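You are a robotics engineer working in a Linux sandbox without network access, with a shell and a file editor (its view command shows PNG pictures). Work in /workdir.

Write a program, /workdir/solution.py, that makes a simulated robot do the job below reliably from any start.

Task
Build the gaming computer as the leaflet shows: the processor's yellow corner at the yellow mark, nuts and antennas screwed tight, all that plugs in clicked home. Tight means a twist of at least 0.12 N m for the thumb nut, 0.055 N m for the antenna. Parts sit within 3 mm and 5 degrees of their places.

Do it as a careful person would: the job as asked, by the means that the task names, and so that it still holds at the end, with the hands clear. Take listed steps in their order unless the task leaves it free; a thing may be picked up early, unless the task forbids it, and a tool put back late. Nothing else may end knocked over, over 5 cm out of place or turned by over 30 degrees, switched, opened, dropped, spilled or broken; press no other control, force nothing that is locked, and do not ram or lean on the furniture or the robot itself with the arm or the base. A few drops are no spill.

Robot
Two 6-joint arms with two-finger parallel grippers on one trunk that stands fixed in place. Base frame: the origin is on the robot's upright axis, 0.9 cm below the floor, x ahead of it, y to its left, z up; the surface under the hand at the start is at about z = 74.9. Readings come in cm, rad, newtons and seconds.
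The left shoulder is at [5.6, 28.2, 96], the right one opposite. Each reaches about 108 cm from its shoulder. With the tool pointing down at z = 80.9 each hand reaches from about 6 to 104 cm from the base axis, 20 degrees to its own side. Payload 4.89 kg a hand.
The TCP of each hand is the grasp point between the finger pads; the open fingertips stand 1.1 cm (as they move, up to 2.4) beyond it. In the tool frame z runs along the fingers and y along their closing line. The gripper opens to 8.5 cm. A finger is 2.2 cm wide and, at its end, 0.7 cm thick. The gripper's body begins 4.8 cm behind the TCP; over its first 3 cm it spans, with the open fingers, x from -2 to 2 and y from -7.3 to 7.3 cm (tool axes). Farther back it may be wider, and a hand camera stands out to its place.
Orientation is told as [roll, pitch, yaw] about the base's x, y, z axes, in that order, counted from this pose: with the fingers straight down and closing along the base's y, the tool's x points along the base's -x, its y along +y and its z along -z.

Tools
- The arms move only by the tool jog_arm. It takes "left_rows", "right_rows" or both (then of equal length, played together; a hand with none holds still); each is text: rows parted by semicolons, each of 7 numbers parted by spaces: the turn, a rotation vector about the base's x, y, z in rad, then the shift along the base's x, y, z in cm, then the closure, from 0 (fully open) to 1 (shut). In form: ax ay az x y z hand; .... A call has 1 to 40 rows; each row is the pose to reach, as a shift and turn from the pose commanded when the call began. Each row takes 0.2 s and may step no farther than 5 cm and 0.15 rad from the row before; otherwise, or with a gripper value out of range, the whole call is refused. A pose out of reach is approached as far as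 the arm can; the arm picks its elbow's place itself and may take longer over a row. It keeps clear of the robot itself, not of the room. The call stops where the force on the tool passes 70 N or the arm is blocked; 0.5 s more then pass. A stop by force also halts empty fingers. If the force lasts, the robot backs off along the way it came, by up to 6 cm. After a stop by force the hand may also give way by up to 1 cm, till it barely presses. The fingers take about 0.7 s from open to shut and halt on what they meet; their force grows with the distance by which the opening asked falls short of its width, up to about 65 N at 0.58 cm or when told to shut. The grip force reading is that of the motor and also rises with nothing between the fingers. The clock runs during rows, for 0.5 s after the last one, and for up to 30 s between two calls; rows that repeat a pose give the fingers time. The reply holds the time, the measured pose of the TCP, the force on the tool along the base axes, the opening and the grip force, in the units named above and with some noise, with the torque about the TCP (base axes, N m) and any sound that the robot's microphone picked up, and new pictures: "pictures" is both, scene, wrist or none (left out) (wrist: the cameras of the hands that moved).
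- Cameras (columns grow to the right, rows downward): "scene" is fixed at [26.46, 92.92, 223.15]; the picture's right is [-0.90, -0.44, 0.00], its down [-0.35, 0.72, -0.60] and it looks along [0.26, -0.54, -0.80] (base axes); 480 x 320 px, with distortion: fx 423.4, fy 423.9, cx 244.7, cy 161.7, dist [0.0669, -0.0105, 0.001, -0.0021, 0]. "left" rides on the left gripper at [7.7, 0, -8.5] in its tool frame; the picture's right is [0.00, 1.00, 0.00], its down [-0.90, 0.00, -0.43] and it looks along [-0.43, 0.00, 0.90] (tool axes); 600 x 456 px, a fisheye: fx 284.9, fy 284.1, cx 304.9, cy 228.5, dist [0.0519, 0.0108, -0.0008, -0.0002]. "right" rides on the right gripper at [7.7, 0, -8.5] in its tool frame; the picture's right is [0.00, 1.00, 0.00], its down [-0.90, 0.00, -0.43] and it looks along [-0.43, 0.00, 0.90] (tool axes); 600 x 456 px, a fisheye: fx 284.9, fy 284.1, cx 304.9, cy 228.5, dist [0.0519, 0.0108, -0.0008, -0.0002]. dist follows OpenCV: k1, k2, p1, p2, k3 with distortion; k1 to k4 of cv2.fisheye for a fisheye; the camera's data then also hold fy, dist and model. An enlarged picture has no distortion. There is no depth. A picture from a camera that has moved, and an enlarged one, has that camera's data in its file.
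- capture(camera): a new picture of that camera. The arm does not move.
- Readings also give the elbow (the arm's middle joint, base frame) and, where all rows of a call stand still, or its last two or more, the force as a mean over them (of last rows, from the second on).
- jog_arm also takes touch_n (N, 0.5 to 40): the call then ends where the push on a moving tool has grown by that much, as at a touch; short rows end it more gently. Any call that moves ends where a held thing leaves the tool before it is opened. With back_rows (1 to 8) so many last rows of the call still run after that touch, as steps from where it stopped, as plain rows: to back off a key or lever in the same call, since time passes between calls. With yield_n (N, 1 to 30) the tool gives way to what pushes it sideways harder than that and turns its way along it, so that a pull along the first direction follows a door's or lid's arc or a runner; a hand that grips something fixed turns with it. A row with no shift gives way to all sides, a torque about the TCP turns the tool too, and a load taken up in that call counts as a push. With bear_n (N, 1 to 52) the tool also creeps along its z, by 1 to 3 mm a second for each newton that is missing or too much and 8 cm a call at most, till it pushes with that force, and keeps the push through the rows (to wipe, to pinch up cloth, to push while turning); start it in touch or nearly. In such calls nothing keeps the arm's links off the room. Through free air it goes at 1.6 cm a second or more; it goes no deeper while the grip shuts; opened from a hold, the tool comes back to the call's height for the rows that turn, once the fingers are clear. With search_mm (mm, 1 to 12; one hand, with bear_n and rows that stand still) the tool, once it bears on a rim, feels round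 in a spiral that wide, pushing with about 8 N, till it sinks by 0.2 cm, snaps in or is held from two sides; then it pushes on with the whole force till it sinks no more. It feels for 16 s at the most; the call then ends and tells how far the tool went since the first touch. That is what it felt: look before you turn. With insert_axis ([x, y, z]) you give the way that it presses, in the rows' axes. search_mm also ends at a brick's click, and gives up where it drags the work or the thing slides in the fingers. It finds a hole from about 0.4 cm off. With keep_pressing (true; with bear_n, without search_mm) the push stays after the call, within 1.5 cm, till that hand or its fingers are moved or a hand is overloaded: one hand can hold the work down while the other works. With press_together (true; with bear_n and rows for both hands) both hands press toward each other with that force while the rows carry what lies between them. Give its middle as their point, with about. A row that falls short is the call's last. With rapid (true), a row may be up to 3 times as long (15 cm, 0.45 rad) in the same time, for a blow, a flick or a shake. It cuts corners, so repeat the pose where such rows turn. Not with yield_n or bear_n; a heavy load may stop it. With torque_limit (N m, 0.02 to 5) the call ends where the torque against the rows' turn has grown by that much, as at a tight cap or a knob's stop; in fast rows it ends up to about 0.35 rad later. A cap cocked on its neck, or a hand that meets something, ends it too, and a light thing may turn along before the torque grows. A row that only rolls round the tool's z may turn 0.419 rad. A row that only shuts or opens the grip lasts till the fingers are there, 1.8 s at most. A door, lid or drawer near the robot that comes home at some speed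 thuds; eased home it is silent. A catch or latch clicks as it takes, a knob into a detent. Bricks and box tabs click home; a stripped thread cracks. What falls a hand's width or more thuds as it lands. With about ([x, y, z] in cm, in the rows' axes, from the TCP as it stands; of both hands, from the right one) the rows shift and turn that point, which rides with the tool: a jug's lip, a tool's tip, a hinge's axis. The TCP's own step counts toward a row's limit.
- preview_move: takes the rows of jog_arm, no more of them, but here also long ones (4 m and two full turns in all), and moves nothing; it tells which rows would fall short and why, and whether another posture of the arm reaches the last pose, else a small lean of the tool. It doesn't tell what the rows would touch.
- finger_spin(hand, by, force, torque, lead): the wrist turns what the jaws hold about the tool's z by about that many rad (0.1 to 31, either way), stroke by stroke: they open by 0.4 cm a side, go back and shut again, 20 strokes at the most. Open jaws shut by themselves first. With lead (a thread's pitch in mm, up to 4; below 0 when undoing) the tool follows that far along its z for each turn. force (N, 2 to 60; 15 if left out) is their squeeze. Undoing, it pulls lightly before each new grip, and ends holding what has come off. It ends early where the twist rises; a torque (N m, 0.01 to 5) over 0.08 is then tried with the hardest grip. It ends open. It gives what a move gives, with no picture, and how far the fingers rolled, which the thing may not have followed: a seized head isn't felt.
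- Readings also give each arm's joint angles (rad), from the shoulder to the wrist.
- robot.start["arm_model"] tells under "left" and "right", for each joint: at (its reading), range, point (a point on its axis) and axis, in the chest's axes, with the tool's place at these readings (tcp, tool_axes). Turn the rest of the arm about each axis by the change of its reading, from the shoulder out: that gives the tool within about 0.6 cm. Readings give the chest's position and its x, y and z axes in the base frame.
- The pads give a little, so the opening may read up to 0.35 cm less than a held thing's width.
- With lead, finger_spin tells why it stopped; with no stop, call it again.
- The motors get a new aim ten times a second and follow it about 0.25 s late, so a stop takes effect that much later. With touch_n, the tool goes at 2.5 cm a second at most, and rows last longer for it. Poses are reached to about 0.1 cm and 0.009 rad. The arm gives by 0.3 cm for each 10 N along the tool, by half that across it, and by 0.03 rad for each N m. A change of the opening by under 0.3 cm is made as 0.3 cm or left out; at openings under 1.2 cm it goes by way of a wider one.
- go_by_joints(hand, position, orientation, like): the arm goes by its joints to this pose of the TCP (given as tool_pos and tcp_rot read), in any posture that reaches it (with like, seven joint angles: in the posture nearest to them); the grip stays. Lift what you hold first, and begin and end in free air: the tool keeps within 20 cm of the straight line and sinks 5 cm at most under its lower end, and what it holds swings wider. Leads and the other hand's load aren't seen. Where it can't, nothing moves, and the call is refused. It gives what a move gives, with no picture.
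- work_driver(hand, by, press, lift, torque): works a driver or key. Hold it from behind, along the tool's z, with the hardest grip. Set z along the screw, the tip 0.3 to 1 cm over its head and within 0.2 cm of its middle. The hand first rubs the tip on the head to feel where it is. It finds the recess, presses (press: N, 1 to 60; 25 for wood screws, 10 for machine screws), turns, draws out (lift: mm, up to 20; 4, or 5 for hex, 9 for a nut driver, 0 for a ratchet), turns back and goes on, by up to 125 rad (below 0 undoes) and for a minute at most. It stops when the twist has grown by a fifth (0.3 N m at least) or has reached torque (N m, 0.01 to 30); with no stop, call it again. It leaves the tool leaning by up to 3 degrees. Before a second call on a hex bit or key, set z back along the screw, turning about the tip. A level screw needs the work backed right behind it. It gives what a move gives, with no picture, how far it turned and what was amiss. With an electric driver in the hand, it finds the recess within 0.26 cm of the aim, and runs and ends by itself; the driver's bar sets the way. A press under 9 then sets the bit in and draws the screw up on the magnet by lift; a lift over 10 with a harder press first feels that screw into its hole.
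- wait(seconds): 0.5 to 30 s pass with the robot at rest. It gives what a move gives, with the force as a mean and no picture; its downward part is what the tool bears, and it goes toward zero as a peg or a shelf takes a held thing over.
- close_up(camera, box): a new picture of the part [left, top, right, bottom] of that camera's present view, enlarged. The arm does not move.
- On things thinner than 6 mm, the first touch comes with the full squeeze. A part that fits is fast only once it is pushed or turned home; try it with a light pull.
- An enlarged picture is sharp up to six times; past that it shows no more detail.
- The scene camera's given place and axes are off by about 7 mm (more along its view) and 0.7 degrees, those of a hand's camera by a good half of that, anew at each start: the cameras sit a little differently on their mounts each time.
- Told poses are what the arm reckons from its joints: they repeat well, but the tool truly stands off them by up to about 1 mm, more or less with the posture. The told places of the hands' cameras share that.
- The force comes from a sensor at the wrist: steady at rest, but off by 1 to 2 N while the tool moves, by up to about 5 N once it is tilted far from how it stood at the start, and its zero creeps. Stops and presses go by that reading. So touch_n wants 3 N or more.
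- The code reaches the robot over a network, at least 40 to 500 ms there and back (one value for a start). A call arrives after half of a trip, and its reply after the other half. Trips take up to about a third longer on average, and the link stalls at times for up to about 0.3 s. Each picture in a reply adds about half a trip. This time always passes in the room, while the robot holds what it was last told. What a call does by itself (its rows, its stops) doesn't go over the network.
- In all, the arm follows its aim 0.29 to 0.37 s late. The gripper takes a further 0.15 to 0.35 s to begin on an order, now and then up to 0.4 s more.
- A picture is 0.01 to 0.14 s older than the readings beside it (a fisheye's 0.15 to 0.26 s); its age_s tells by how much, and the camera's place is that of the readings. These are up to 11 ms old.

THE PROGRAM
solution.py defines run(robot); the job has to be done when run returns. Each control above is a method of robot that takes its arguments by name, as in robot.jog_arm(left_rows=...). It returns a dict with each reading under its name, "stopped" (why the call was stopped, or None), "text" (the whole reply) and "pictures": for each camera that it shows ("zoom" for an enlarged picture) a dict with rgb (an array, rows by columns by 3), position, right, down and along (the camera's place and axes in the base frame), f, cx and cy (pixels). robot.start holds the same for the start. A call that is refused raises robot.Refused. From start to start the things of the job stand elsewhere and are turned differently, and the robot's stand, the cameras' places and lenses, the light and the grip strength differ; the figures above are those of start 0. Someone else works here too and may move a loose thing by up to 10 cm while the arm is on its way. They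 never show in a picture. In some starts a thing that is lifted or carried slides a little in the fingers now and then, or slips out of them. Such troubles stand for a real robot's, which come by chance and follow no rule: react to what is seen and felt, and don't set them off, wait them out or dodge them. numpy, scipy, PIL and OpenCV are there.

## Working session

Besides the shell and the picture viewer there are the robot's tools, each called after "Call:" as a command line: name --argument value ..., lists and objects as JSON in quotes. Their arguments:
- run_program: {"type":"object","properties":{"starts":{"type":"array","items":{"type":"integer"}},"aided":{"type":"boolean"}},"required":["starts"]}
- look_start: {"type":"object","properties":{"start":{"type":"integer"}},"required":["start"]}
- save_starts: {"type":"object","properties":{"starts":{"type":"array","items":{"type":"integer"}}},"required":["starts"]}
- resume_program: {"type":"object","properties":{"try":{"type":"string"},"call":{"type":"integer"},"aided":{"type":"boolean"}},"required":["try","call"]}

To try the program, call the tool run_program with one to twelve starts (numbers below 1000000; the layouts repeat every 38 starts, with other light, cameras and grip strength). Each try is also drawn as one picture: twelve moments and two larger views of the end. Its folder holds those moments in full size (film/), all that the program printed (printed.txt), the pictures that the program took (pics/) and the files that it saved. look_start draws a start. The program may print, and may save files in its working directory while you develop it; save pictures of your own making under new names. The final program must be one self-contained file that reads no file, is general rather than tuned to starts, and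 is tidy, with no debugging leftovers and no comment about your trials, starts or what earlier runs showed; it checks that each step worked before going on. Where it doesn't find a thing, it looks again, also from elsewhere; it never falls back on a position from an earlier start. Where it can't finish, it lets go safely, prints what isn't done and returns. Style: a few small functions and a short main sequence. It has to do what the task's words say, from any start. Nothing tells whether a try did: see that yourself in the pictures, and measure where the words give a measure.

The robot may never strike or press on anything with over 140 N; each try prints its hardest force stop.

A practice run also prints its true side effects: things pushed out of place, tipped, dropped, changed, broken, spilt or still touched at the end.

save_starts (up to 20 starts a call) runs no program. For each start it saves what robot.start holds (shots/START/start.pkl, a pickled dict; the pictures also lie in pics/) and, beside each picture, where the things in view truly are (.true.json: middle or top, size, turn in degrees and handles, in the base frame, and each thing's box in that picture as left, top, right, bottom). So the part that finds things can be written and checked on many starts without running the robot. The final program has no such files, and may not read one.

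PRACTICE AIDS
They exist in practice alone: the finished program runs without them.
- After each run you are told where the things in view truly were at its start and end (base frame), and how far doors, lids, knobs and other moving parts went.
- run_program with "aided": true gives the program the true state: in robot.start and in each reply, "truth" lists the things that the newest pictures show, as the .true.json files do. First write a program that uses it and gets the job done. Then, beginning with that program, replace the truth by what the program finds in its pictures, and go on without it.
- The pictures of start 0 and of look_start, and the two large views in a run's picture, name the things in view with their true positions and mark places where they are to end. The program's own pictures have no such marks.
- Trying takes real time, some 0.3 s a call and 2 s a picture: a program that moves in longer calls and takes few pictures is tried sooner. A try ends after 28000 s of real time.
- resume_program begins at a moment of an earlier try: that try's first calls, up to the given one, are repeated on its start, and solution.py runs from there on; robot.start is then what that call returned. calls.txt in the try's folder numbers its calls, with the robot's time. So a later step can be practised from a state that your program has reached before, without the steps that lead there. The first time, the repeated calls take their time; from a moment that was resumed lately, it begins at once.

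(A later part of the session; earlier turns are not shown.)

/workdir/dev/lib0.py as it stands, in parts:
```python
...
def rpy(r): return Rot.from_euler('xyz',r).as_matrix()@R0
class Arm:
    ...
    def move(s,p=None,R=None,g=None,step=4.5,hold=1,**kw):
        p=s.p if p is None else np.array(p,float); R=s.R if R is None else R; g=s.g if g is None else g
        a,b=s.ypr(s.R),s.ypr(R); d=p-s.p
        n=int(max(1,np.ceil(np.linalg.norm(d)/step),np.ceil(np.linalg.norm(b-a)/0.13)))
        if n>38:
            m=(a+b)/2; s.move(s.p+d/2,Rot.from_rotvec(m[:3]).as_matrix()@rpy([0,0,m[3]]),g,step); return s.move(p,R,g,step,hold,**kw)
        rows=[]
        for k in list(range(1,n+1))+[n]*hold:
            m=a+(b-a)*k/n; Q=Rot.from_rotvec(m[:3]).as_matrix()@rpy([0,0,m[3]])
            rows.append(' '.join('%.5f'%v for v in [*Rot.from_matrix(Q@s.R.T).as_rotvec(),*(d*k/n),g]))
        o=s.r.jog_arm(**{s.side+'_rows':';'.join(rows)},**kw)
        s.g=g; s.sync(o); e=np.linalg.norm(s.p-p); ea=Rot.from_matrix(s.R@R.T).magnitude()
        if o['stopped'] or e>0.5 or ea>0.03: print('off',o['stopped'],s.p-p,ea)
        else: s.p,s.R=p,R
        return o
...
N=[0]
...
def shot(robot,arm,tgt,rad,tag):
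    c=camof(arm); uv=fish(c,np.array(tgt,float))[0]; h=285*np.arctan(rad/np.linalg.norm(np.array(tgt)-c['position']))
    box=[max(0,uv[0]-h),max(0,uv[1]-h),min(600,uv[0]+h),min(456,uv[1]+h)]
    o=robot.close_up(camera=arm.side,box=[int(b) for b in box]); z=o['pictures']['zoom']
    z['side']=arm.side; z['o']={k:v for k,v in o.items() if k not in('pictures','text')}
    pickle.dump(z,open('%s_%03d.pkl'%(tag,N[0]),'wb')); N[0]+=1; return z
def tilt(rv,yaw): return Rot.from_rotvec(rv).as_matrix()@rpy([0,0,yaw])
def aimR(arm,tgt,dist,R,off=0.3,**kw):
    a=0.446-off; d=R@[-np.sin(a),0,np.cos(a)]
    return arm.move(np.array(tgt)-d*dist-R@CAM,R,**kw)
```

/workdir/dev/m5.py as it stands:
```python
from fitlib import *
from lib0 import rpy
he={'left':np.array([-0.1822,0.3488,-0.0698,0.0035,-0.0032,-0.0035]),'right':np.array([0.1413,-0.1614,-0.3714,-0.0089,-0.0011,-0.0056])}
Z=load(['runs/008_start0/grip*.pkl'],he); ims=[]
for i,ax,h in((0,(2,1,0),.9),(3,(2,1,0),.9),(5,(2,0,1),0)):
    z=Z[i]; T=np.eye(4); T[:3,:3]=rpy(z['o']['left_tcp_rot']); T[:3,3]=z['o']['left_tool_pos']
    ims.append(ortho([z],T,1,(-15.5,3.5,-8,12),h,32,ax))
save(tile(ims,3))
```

View /workdir/dev/m.png

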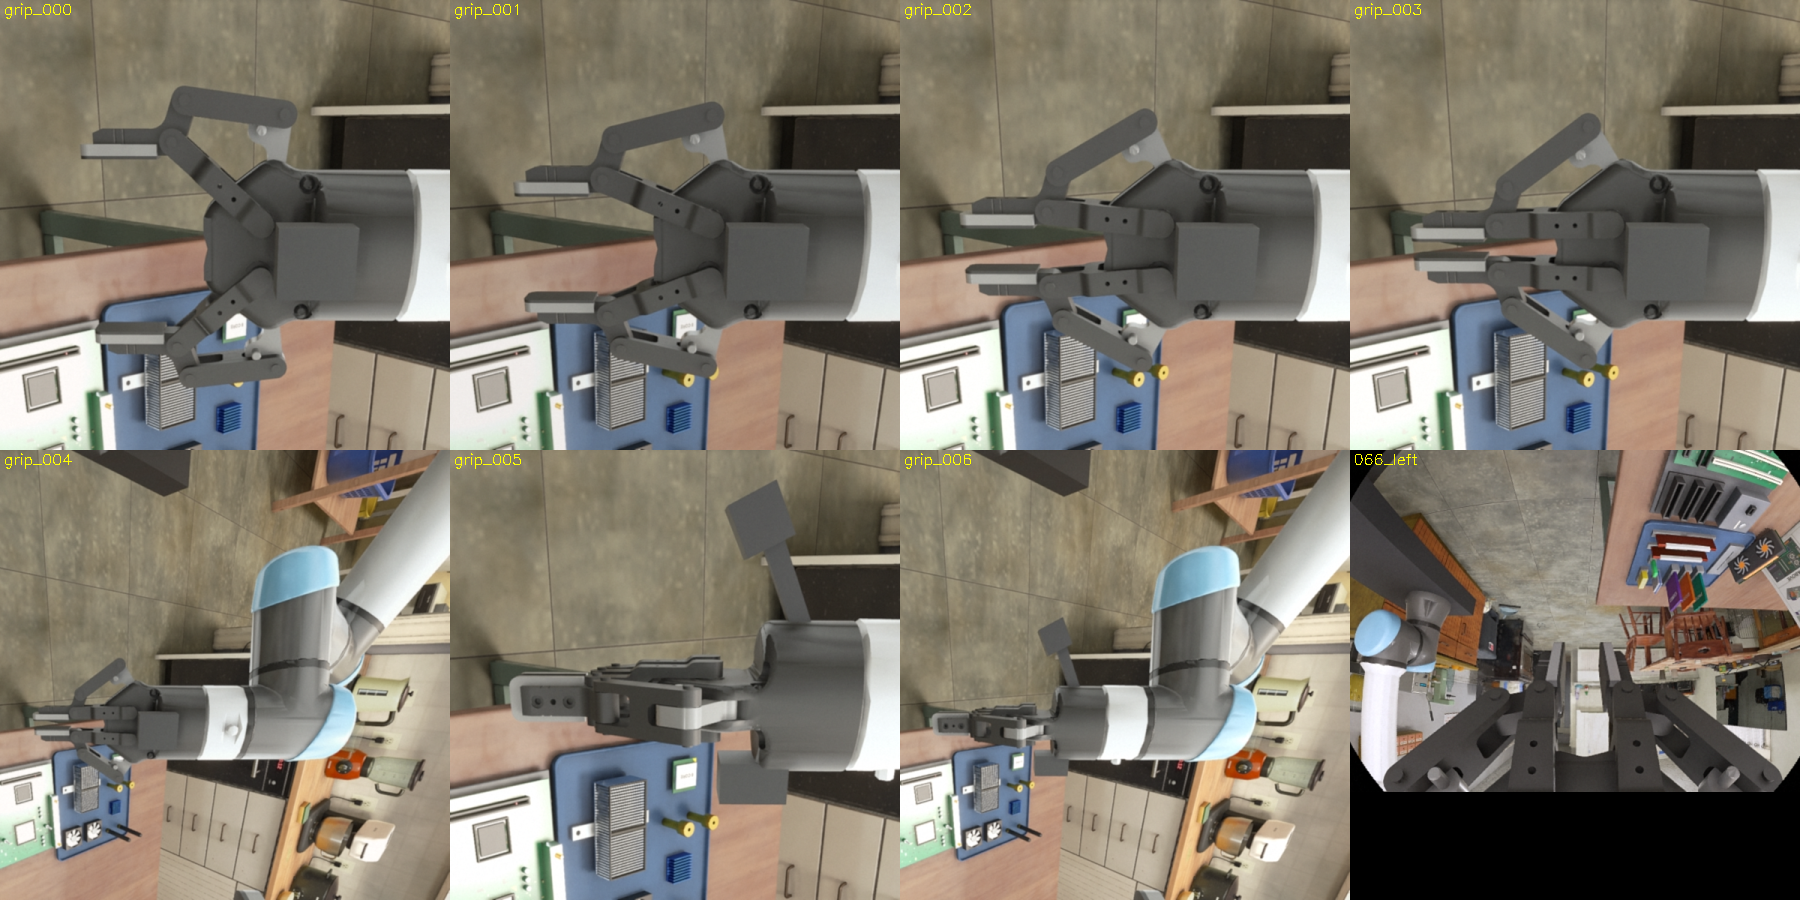

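```bash
cd /workdir; rm dev/m.png; sed -i "s/from lib0 import rpy/from lib0 import rpy,tilt/; s/T\[:3,:3\]=rpy(z\['o'\]\['left_tcp_rot'\]); T\[:3,3\]=z\['o'\]\['left_tool_pos'\]/T[:3,:3]=tilt([-.785,0,0],-1.57 if i<5 else 0); T[:3,3]=[55,0,105]; print(z['o'])/" dev/m5.py; python3 -W ignore dev/m5.py
```

```text
{'stopped': None, '3.26 times; it has an f, cx and cy of its own': '', 'truth': [{'name': 'computer frame', 'centre': [77.7, 2.2, 77.2], 'size': [32.8, 20.9, 4.6], 'yaw': -90.0, 'tilt': 0, 'foot_top_z': [74.9, 79.5]}, {'name': 'processor', 'centre': [71.6, 38.6, 76.4], 'size': [4.0, 4.0, 0.5], 'yaw': -93.0, 'tilt': 0, 'foot_top_z': [76.1, 76.6]}, {'name': 'cooler', 'centre': [75.4, 27.0, 77.0], 'size': [11.5, 10.9, 3.5], 'yaw': -92.0, 'tilt': 0, 'foot_top_z': [75.3, 78.8]}, {'name': 'thumb nut', 'centre': [77.4, 40.4, 77.5], 'size': [1.9, 1.9, 4.4], 'yaw': -93.0, 'tilt': 0, 'foot_top_z': [75.3, 79.7]}, {'name': 'cooler fan', 'centre': [88.0, 29.7, 76.1], 'size': [5.0, 5.0, 1.5], 'yaw': -92.0, 'tilt': 0, 'foot_top_z': [75.3, 76.8]}, {'name': 'antenna', 'centre': [90.3, 39.9, 79.6], 'size': [1.4, 1.4, 8.7], 'yaw': -93.0, 'tilt': 0, 'foot_top_z': [75.3, 84.0]}, {'name': 'thumb nut', 'centre': [77.2, 35.9, 77.5], 'size': [1.9, 1.9, 4.4], 'yaw': -93.0, 'tilt': 0, 'foot_top_z': [75.3, 79.7]}, {'name': 'cooler fan', 'centre': [87.7, 22.9, 76.1], 'size': [5.0, 5.0, 1.5], 'yaw': -92.0, 'tilt': 0, 'foot_top_z': [75.3, 76.8]}, {'name': 'antenna', 'centre': [90.2, 35.4, 79.6], 'size': [1.4, 1.4, 8.7], 'yaw': -93.0, 'tilt': 0, 'foot_top_z': [75.3, 84.0]}, {'name': 'small heat sink', 'centre': [83.8, 37.8, 76.1], 'size': [3.4, 3.4, 1.5], 'yaw': -93.0, 'tilt': 0, 'foot_top_z': [75.3, 76.8]}, {'name': 'memory stick', 'centre': [76.6, -19.7, 77.3], 'size': [0.7, 13.2, 3.9], 'yaw':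 -88.0, 'tilt': 0, 'foot_top_z': [75.4, 79.2]}, {'name': 'memory stick', 'centre': [76.7, -23.6, 77.3], 'size': [0.7, 13.2, 3.9], 'yaw': -88.0, 'tilt': 0, 'foot_top_z': [75.4, 79.2]}, {'name': 'power module', 'centre': [71.0, -35.4, 77.0], 'size': [5.3, 1.4, 3.4], 'yaw': -88.0, 'tilt': 0, 'foot_top_z': [75.4, 78.7]}, {'name': 'sound card', 'centre': [74.8, -35.3, 77.8], 'size': [5.4, 1.1, 5.0], 'yaw': -88.0, 'tilt': 0, 'foot_top_z': [75.4, 80.3]}, {'name': 'graphics card', 'centre': [95.2, -20.1, 78.5], 'size': [14.9, 2.3, 6.8], 'yaw': -104.0, 'tilt': 7, 'foot_top_z': [74.7, 82.3]}, {'name': 'purple drive', 'centre': [78.8, -34.7, 80.3], 'size': [7.0, 0.7, 10.0], 'yaw': -88.0, 'tilt': 0, 'foot_top_z': [75.3, 85.3]}]}
{'stopped': None, '3.26 times; it has an f, cx and cy of its own': '', 'truth': [{'name': 'computer frame', 'centre': [77.7, 2.2, 77.2], 'size': [32.8, 20.9, 4.6], 'yaw': -90.0, 'tilt': 0, 'foot_top_z': [74.9, 79.5]}, {'name': 'processor', 'centre': [71.6, 38.6, 76.4], 'size': [4.0, 4.0, 0.5], 'yaw': -93.0, 'tilt': 0, 'foot_top_z': [76.1, 76.6]}, {'name': 'cooler', 'centre': [75.4, 27.0, 77.0], 'size': [11.5, 10.9, 3.5], 'yaw': -92.0, 'tilt': 0, 'foot_top_z': [75.3, 78.8]}, {'name': 'thumb nut', 'centre': [77.4, 40.4, 77.5], 'size': [1.9, 1.9, 4.4], 'yaw': -93.0, 'tilt': 0, 'foot_top_z': [75.3, 79.7]}, {'name': 'cooler fan', 'centre': [88.0, 29.7, 76.1], 'size': [5.0, 5.0, 1.5], 'yaw': -92.0, 'tilt': 0, 'foot_top_z': [75.3, 76.8]}, {'name': 'antenna', 'centre': [90.3, 39.9, 79.6], 'size': [1.4, 1.4, 8.7], 'yaw': -93.0, 'tilt': 0, 'foot_top_z': [75.3, 84.0]}, {'name': 'thumb nut', 'centre': [77.2, 35.9, 77.5], 'size': [1.9, 1.9, 4.4], 'yaw': -93.0, 'tilt': 0, 'foot_top_z': [75.3, 79.7]}, {'name': 'cooler fan', 'centre': [87.7, 22.9, 76.1], 'size': [5.0, 5.0,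 1.5], 'yaw': -92.0, 'tilt': 0, 'foot_top_z': [75.3, 76.8]}, {'name': 'antenna', 'centre': [90.2, 35.4, 79.6], 'size': [1.4, 1.4, 8.7], 'yaw': -93.0, 'tilt': 0, 'foot_top_z': [75.3, 84.0]}, {'name': 'small heat sink', 'centre': [83.8, 37.8, 76.1], 'size': [3.4, 3.4, 1.5], 'yaw': -93.0, 'tilt': 0, 'foot_top_z': [75.3, 76.8]}, {'name': 'memory stick', 'centre': [76.6, -19.7, 77.3], 'size': [0.7, 13.2, 3.9], 'yaw': -88.0, 'tilt': 0, 'foot_top_z': [75.4, 79.2]}, {'name': 'memory stick', 'centre': [76.7, -23.6, 77.3], 'size': [0.7, 13.2, 3.9], 'yaw': -88.0, 'tilt': 0, 'foot_top_z': [75.4, 79.2]}, {'name': 'power module', 'centre': [71.0, -35.4, 77.0], 'size': [5.3, 1.4, 3.4], 'yaw': -88.0, 'tilt': 0, 'foot_top_z': [75.4, 78.7]}, {'name': 'sound card', 'centre': [74.8, -35.3, 77.8], 'size': [5.4, 1.1, 5.0], 'yaw': -88.0, 'tilt': 0, 'foot_top_z': [75.4, 80.3]}, {'name': 'graphics card', 'centre': [95.2, -20.1, 78.5], 'size': [14.9, 2.3, 6.8], 'yaw': -104.0, 'tilt': 7, 'foot_top_z': [74.7, 82.3]}, {'name': 'purple drive', 'centre': [78.8, -34.7, 80.3], 'size': [7.0, 0.7, 10.0], 'yaw': -88.0, 'tilt': 0, 'foot_top_z': [75.3, 85.3]}]}
{'stopped': None, '3.26 times; it has an f, cx and cy of its own': '', 'truth': [{'name': 'computer frame', 'centre': [77.7, 2.2, 77.2], 'size': [32.8, 20.9, 4.6], 'yaw': -90.0, 'tilt': 0, 'foot_top_z': [74.9, 79.5]}, {'name': 'processor', 'centre': [71.6, 38.6, 76.4], 'size': [4.0, 4.0, 0.5], 'yaw': -93.0, 'tilt': 0, 'foot_top_z': [76.1, 76.6]}, {'name': 'cooler', 'centre': [75.4, 27.0, 77.0], 'size': [11.5, 10.9, 3.5], 'yaw': -92.0, 'tilt': 0, 'foot_top_z': [75.3, 78.8]}, {'name': 'thumb nut', 'centre': [77.4, 40.4, 77.5], 'size': [1.9, 1.9, 4.4], 'yaw': -93.0, 'tilt': 0, 'foot_top_z': [75.3, 79.7]}, {'name': 'cooler fan', 'centre': [88.0, 29.7, 76.1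], 'size': [5.0, 5.0, 1.5], 'yaw': -92.0, 'tilt': 0, 'foot_top_z': [75.3, 76.8]}, {'name': 'antenna', 'centre': [90.3, 39.9, 79.6], 'size': [1.4, 1.4, 8.7], 'yaw': -93.0, 'tilt': 0, 'foot_top_z': [75.3, 84.0]}, {'name': 'thumb nut', 'centre': [77.2, 35.9, 77.5], 'size': [1.9, 1.9, 4.4], 'yaw': -93.0, 'tilt': 0, 'foot_top_z': [75.3, 79.7]}, {'name': 'cooler fan', 'centre': [87.7, 22.9, 76.1], 'size': [5.0, 5.0, 1.5], 'yaw': -92.0, 'tilt': 0, 'foot_top_z': [75.3, 76.8]}, {'name': 'antenna', 'centre': [90.2, 35.4, 79.6], 'size': [1.4, 1.4, 8.7], 'yaw': -93.0, 'tilt': 0, 'foot_top_z': [75.3, 84.0]}, {'name': 'small heat sink', 'centre': [83.8, 37.8, 76.1], 'size': [3.4, 3.4, 1.5], 'yaw': -93.0, 'tilt': 0, 'foot_top_z': [75.3, 76.8]}, {'name': 'memory stick', 'centre': [76.6, -19.7, 77.3], 'size': [0.7, 13.2, 3.9], 'yaw': -88.0, 'tilt': 0, 'foot_top_z': [75.4, 79.2]}, {'name': 'memory stick', 'centre': [76.7, -23.6, 77.3], 'size': [0.7, 13.2, 3.9], 'yaw': -88.0, 'tilt': 0, 'foot_top_z': [75.4, 79.2]}, {'name': 'power module', 'centre': [71.0, -35.4, 77.0], 'size': [5.3, 1.4, 3.4], 'yaw': -88.0, 'tilt': 0, 'foot_top_z': [75.4, 78.7]}, {'name': 'sound card', 'centre': [74.8, -35.3, 77.8], 'size': [5.4, 1.1, 5.0], 'yaw': -88.0, 'tilt': 0, 'foot_top_z': [75.4, 80.3]}, {'name': 'graphics card', 'centre': [95.2, -20.1, 78.5], 'size': [14.9, 2.3, 6.8], 'yaw': -104.0, 'tilt': 7, 'foot_top_z': [74.7, 82.3]}, {'name': 'purple drive', 'centre': [78.8, -34.7, 80.3], 'size': [7.0, 0.7, 10.0], 'yaw': -88.0, 'tilt': 0, 'foot_top_z': [75.3, 85.3]}]}
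```

View /workdir/dev/m.png

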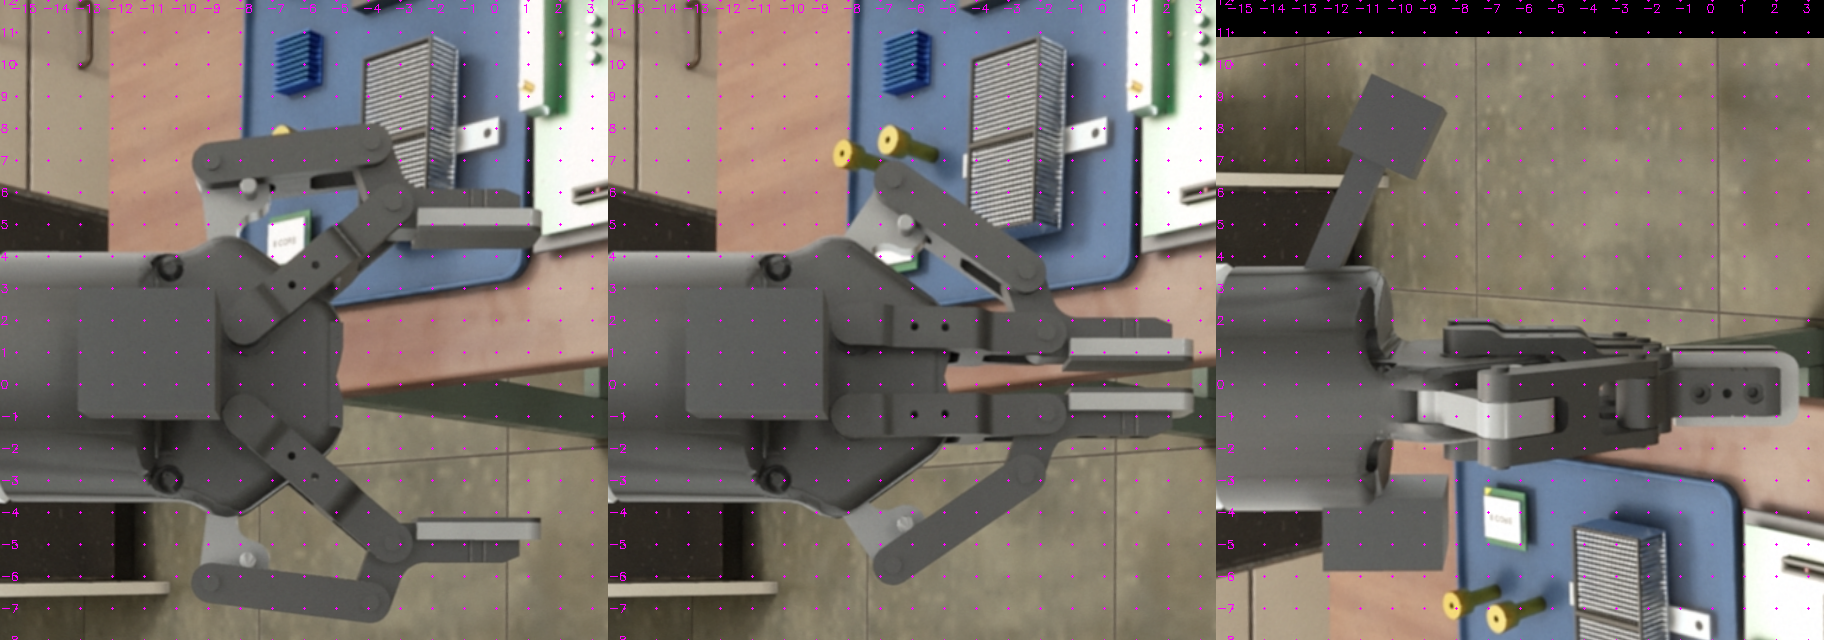

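```bash
cd /workdir
sed -i "s/z\['o'\]={k:v for k,v in o.items() if k not in('pictures','text')}/pass/; s/print('off',o\['stopped'\],/print('off',str(o['stopped'])[:70],/" dev/lib0.py
cat dev/lib0.py > solution.py; cat >> solution.py <<'E'
def tip(w): return -3.27+np.sqrt(5.7**2-(w/2-.6)**2)
def show(robot,A,B,name,x,y,psi,w,tz,rad,dz,op=1.2,back=True,R=None):
    sg=1 if A.side=='left' else -1
    R=rpy([0,0,np.radians(psi)]) if R is None else R; z=tz+tip(w); g=1-(w+op)/8.5
    B.move([52,-sg*32,108],rpy([0,0,0]))
    A.move([min(x,86),y,96],R,g=g); A.move([x,y,z+5]); shot(robot,A,[x,y,tz],rad,name+'_pre'); A.move([x,y,z],step=1)
    f0=robot.wait(seconds=.5)[A.side+'_force']
    o=A.move(g=1,hold=2); f1=robot.wait(seconds=.5)[A.side+'_force']
    A.move([x,y,z+3],step=.5); f2=robot.wait(seconds=.5)[A.side+'_force']
    print(name,o[A.side+'_gripper_width'],o[A.side+'_finger_force'],f0,f1,f2)
    shot(robot,A,A.p+A.R[:,2]*(tip(w)+dz),rad,name+'_own')
    A.move([min(x,84),y,100]); P=np.array([58,0,107.])
    for yaw,t in ((0,.785),(1.57,.785),(-.8,1.05)):
        A.move(P,tilt([-sg*t,0,0],yaw*-sg)); tg=P+A.R[:,2]*(tip(w)+dz)
        aimR(B,tg,21,tilt([sg*t,0,0],0),off=.25)
        z_=shot(robot,B,tg,rad,name); pickle.dump((A.p,A.R),open('%s_%03d.hand'%(name,N[0]-1),'wb'))
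    B.move([52,-sg*32,108],rpy([0,0,0]))
    if back:
        A.move([min(x,84),y,100],R); A.move([x,y,z+3]); A.move([x,y,z],step=.3,touch_n=6); A.move(g=g,hold=2); A.move([x,y,z+5]); A.move([min(x,86),y,96])
def run(robot):
    L=Arm(robot,'left'); Rr=Arm(robot,'right')
    show(robot,L,Rr,'cpu',71.76,38.6,-2.6,4,76.0,3,0)
    show(robot,L,Rr,'cooler',75.42,27.04,-2.6,5.4,77.0,6.5,0)
    show(robot,L,Rr,'fan',88.04,29.73,-92.6,5,75.7,4,0)
    show(robot,L,Rr,'hs',83.9,37.85,-2.6,3.4,75.7,3,0)
    show(robot,L,Rr,'nut',77.34,35.94,-92.6,1.8,78.4,3,1)
    show(robot,L,Rr,'ant',90.22,35.45,-92.6,1.3,81.8,5,2.3)
    show(robot,Rr,L,'mem',76.72,-23.56,1.6,.7,77.4,7.5,0)
    show(robot,Rr,L,'pow',71.09,-35.36,1.6,5.3,77.2,4,0)
    show(robot,Rr,L,'snd',74.86,-35.25,1.6,5.4,78,4,0)
    show(robot,Rr,L,'plug',71.7,-28.35,1.6,1.7,78,3,0.5)
    show(robot,Rr,L,'drv',78.81,-34.64,1.6,7,82.5,6,2,op=1.4)
    show(robot,Rr,L,'gpu',94.9,-20.0,76,2.2,79.3,8.5,1,op=3,back=False)
E
```

```text
(no output)
```

Call:
run_program --starts '[0]' --aided true

```text
start 0: the program ran to its end; ended at 655 s after 330 calls; force stops 0; side effects: pc2 graphics is still touched; picture: runs/009_start0/film.png
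truly, at the start (base frame, cm): computer frame middle [77.7, 2.2, 77.2], turned -90.0 degrees; processor middle [71.6, 38.6, 76.4], turned -93.0 degrees; cooler middle [75.4, 27.0, 77.0], turned -92.0 degrees; thumb nut middle [77.4, 40.4, 77.5], turned -93.0 degrees; cooler fan middle [88.0, 29.7, 76.1], turned -92.0 degrees; antenna middle [90.3, 39.9, 79.6], turned -93.0 degrees; thumb nut middle [77.2, 35.9, 77.5], turned -93.0 degrees; cooler fan middle [87.7, 22.9, 76.1], turned -92.0 degrees; antenna middle [90.2, 35.4, 79.6], turned -93.0 degrees; small heat sink middle [83.8, 37.8, 76.1], turned -93.0 degrees; memory stick middle [76.6, -19.7, 77.3], turned -88.0 degrees; memory stick middle [76.7, -23.6, 77.3], turned -88.0 degrees; power module middle [71.0, -35.4, 77.0], turned -88.0 degrees; sound card middle [74.8, -35.3, 77.8], turned -88.0 degrees; graphics card middle [95.2, -20.1, 78.5], turned -104.0 degrees; purple drive middle [78.8, -34.7, 80.3], turned -88.0 degrees
truly, at the end (base frame, cm): computer frame middle [77.7, 2.2, 77.2], turned -90.0 degrees; processor middle [71.7, 38.5, 76.4], turned -93.0 degrees; cooler middle [75.2, 27.0, 77.0], turned -93.0 degrees; thumb nut middle [77.4, 40.4, 77.5], turned -93.0 degrees; cooler fan middle [88.0, 29.7, 76.1], turned -93.0 degrees; antenna middle [90.3, 39.9, 79.6], turned -93.0 degrees; thumb nut middle [77.3, 35.9, 77.5], turned -92.0 degrees; cooler fan middle [87.7, 22.9, 76.1], turned -92.0 degrees; antenna middle [90.2, 35.4, 79.6], turned -93.0 degrees; small heat sink middle [83.6, 37.8, 76.1], turned -92.0 degrees; memory stick middle [76.6, -19.6, 77.3], turned -88.0 degrees; memory stick middle [76.6, -23.6, 77.3], turned -88.0 degrees; power module middle [71.0, -35.4,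 77.0], turned -89.0 degrees; sound card middle [74.8, -35.3, 77.8], turned -88.0 degrees; graphics card middle [58.1, 2.8, 105.5], turned 155.0 degrees; purple drive middle [78.8, -34.6, 80.3], turned -88.0 degrees
cpu 3.96 64.0 [0.6, -0.2, -0.1] [0.3, -0.1, 0.5] [0.3, 0.6, -1.2]
cooler 5.47 64.2 [0.2, 0.0, -0.2] [0.3, -0.4, -0.3] [0.5, 0.0, -2.9]
off stopped in row 11 (left hand): the force on the tool changed by as muc [-0.02       -0.05        0.37094348] 0.0025746970710460787
fan 4.97 64.4 [0.1, -0.1, -0.4] [0.1, 0.3, -0.2] [0.5, -0.3, -1.3]
hs 3.36 64.5 [0.7, -0.6, -0.4] [0.5, -0.3, 0.3] [0.4, -0.2, -0.8]
nut 1.92 64.5 [0.5, -0.2, -0.1] [0.5, -0.2, 0.0] [0.6, -0.3, -1.1]
ant 1.25 65.0 [0.1, -0.2, -0.8] [0.1, -0.2, -0.6] [0.5, -0.1, -0.7]
mem 0.72 64.6 [0.1, 0.5, -0.8] [0.2, 0.5, -0.5] [-0.2, 0.3, -1.2]
pow 5.28 63.9 [0.2, 0.6, -0.2] [-0.2, 0.6, 0.0] [0.2, 1.0, -1.1]
snd 5.35 63.8 [-0.1, 0.3, -0.9] [0.2, 0.3, -0.5] [0.0, 0.3, -1.1]
plug 1.8 64.8 [0.1, 0.4, -0.4] [-0.1, 0.4, -0.2] [0.1, 1.1, -1.3]
drv 6.96 63.5 [-0.2, 0.8, -0.2] [-0.5, 0.9, 0.0] [-0.2, 0.3, -1.5]
gpu 2.52 64.6 [-0.2, 0.1, -0.4] [0.3, -0.4, 2.3] [-0.3, 0.4, -2.6]
```

```bash
cd /workdir; ls; ls dev src; ls runs; ls runs/009_start0 | head -100
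```

```text
dev
pics
runs
shots
solution.py
src
start0
dev:
M0.pk
a1.py
a2.py
ba.py
ba2.py
ds.py
fitlib.py
fr.png
frame1.pk
he0.pk
he006.pk
he007.pk
leaf.png
lib0.py
lt.png
m.png
m1.py
m2.py
m3.py
m4.py
m5.py
mont.py
poses0.pk
rt.png
slots.pk
stitch.py
tab.py
tab2.py

src:
a_geom.py
002_start1
003_start0
004_start0
006_start0
007_start0
008_start0
009_start0
ant_027.hand
ant_027.pkl
ant_028.hand
ant_028.pkl
ant_029.hand
ant_029.pkl
ant_own_026.pkl
ant_pre_025.pkl
calls.txt
cooler_007.hand
cooler_007.pkl
cooler_008.hand
cooler_008.pkl
cooler_009.hand
cooler_009.pkl
cooler_own_006.pkl
cooler_pre_005.pkl
cpu_002.hand
cpu_002.pkl
cpu_003.hand
cpu_003.pkl
cpu_004.hand
cpu_004.pkl
cpu_own_001.pkl
cpu_pre_000.pkl
drv_052.hand
drv_052.pkl
drv_053.hand
drv_053.pkl
drv_054.hand
drv_054.pkl
drv_own_051.pkl
drv_pre_050.pkl
fan_012.hand
fan_012.pkl
fan_013.hand
fan_013.pkl
fan_014.hand
fan_014.pkl
fan_own_011.pkl
fan_pre_010.pkl
film
film.png
gpu_057.hand
gpu_057.pkl
gpu_058.hand
gpu_058.pkl
gpu_059.hand
gpu_059.pkl
gpu_own_056.pkl
gpu_pre_055.pkl
hs_017.hand
hs_017.pkl
hs_018.hand
hs_018.pkl
hs_019.hand
hs_019.pkl
hs_own_016.pkl
hs_pre_015.pkl
mem_032.hand
mem_032.pkl
mem_033.hand
mem_033.pkl
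mem_034.hand
mem_034.pkl
mem_own_031.pkl
mem_pre_030.pkl
nut_022.hand
nut_022.pkl
nut_023.hand
nut_023.pkl
nut_024.hand
nut_024.pkl
nut_own_021.pkl
nut_pre_020.pkl
pics
plug_047.hand
plug_047.pkl
plug_048.hand
plug_048.pkl
plug_049.hand
plug_049.pkl
plug_own_046.pkl
plug_pre_045.pkl
pow_037.hand
pow_037.pkl
pow_038.hand
pow_038.pkl
pow_039.hand
pow_039.pkl
pow_own_036.pkl
pow_pre_035.pkl
printed.txt
snd_042.hand
snd_042.pkl
snd_043.hand
snd_043.pkl
snd_044.hand
snd_044.pkl
snd_own_041.pkl
```

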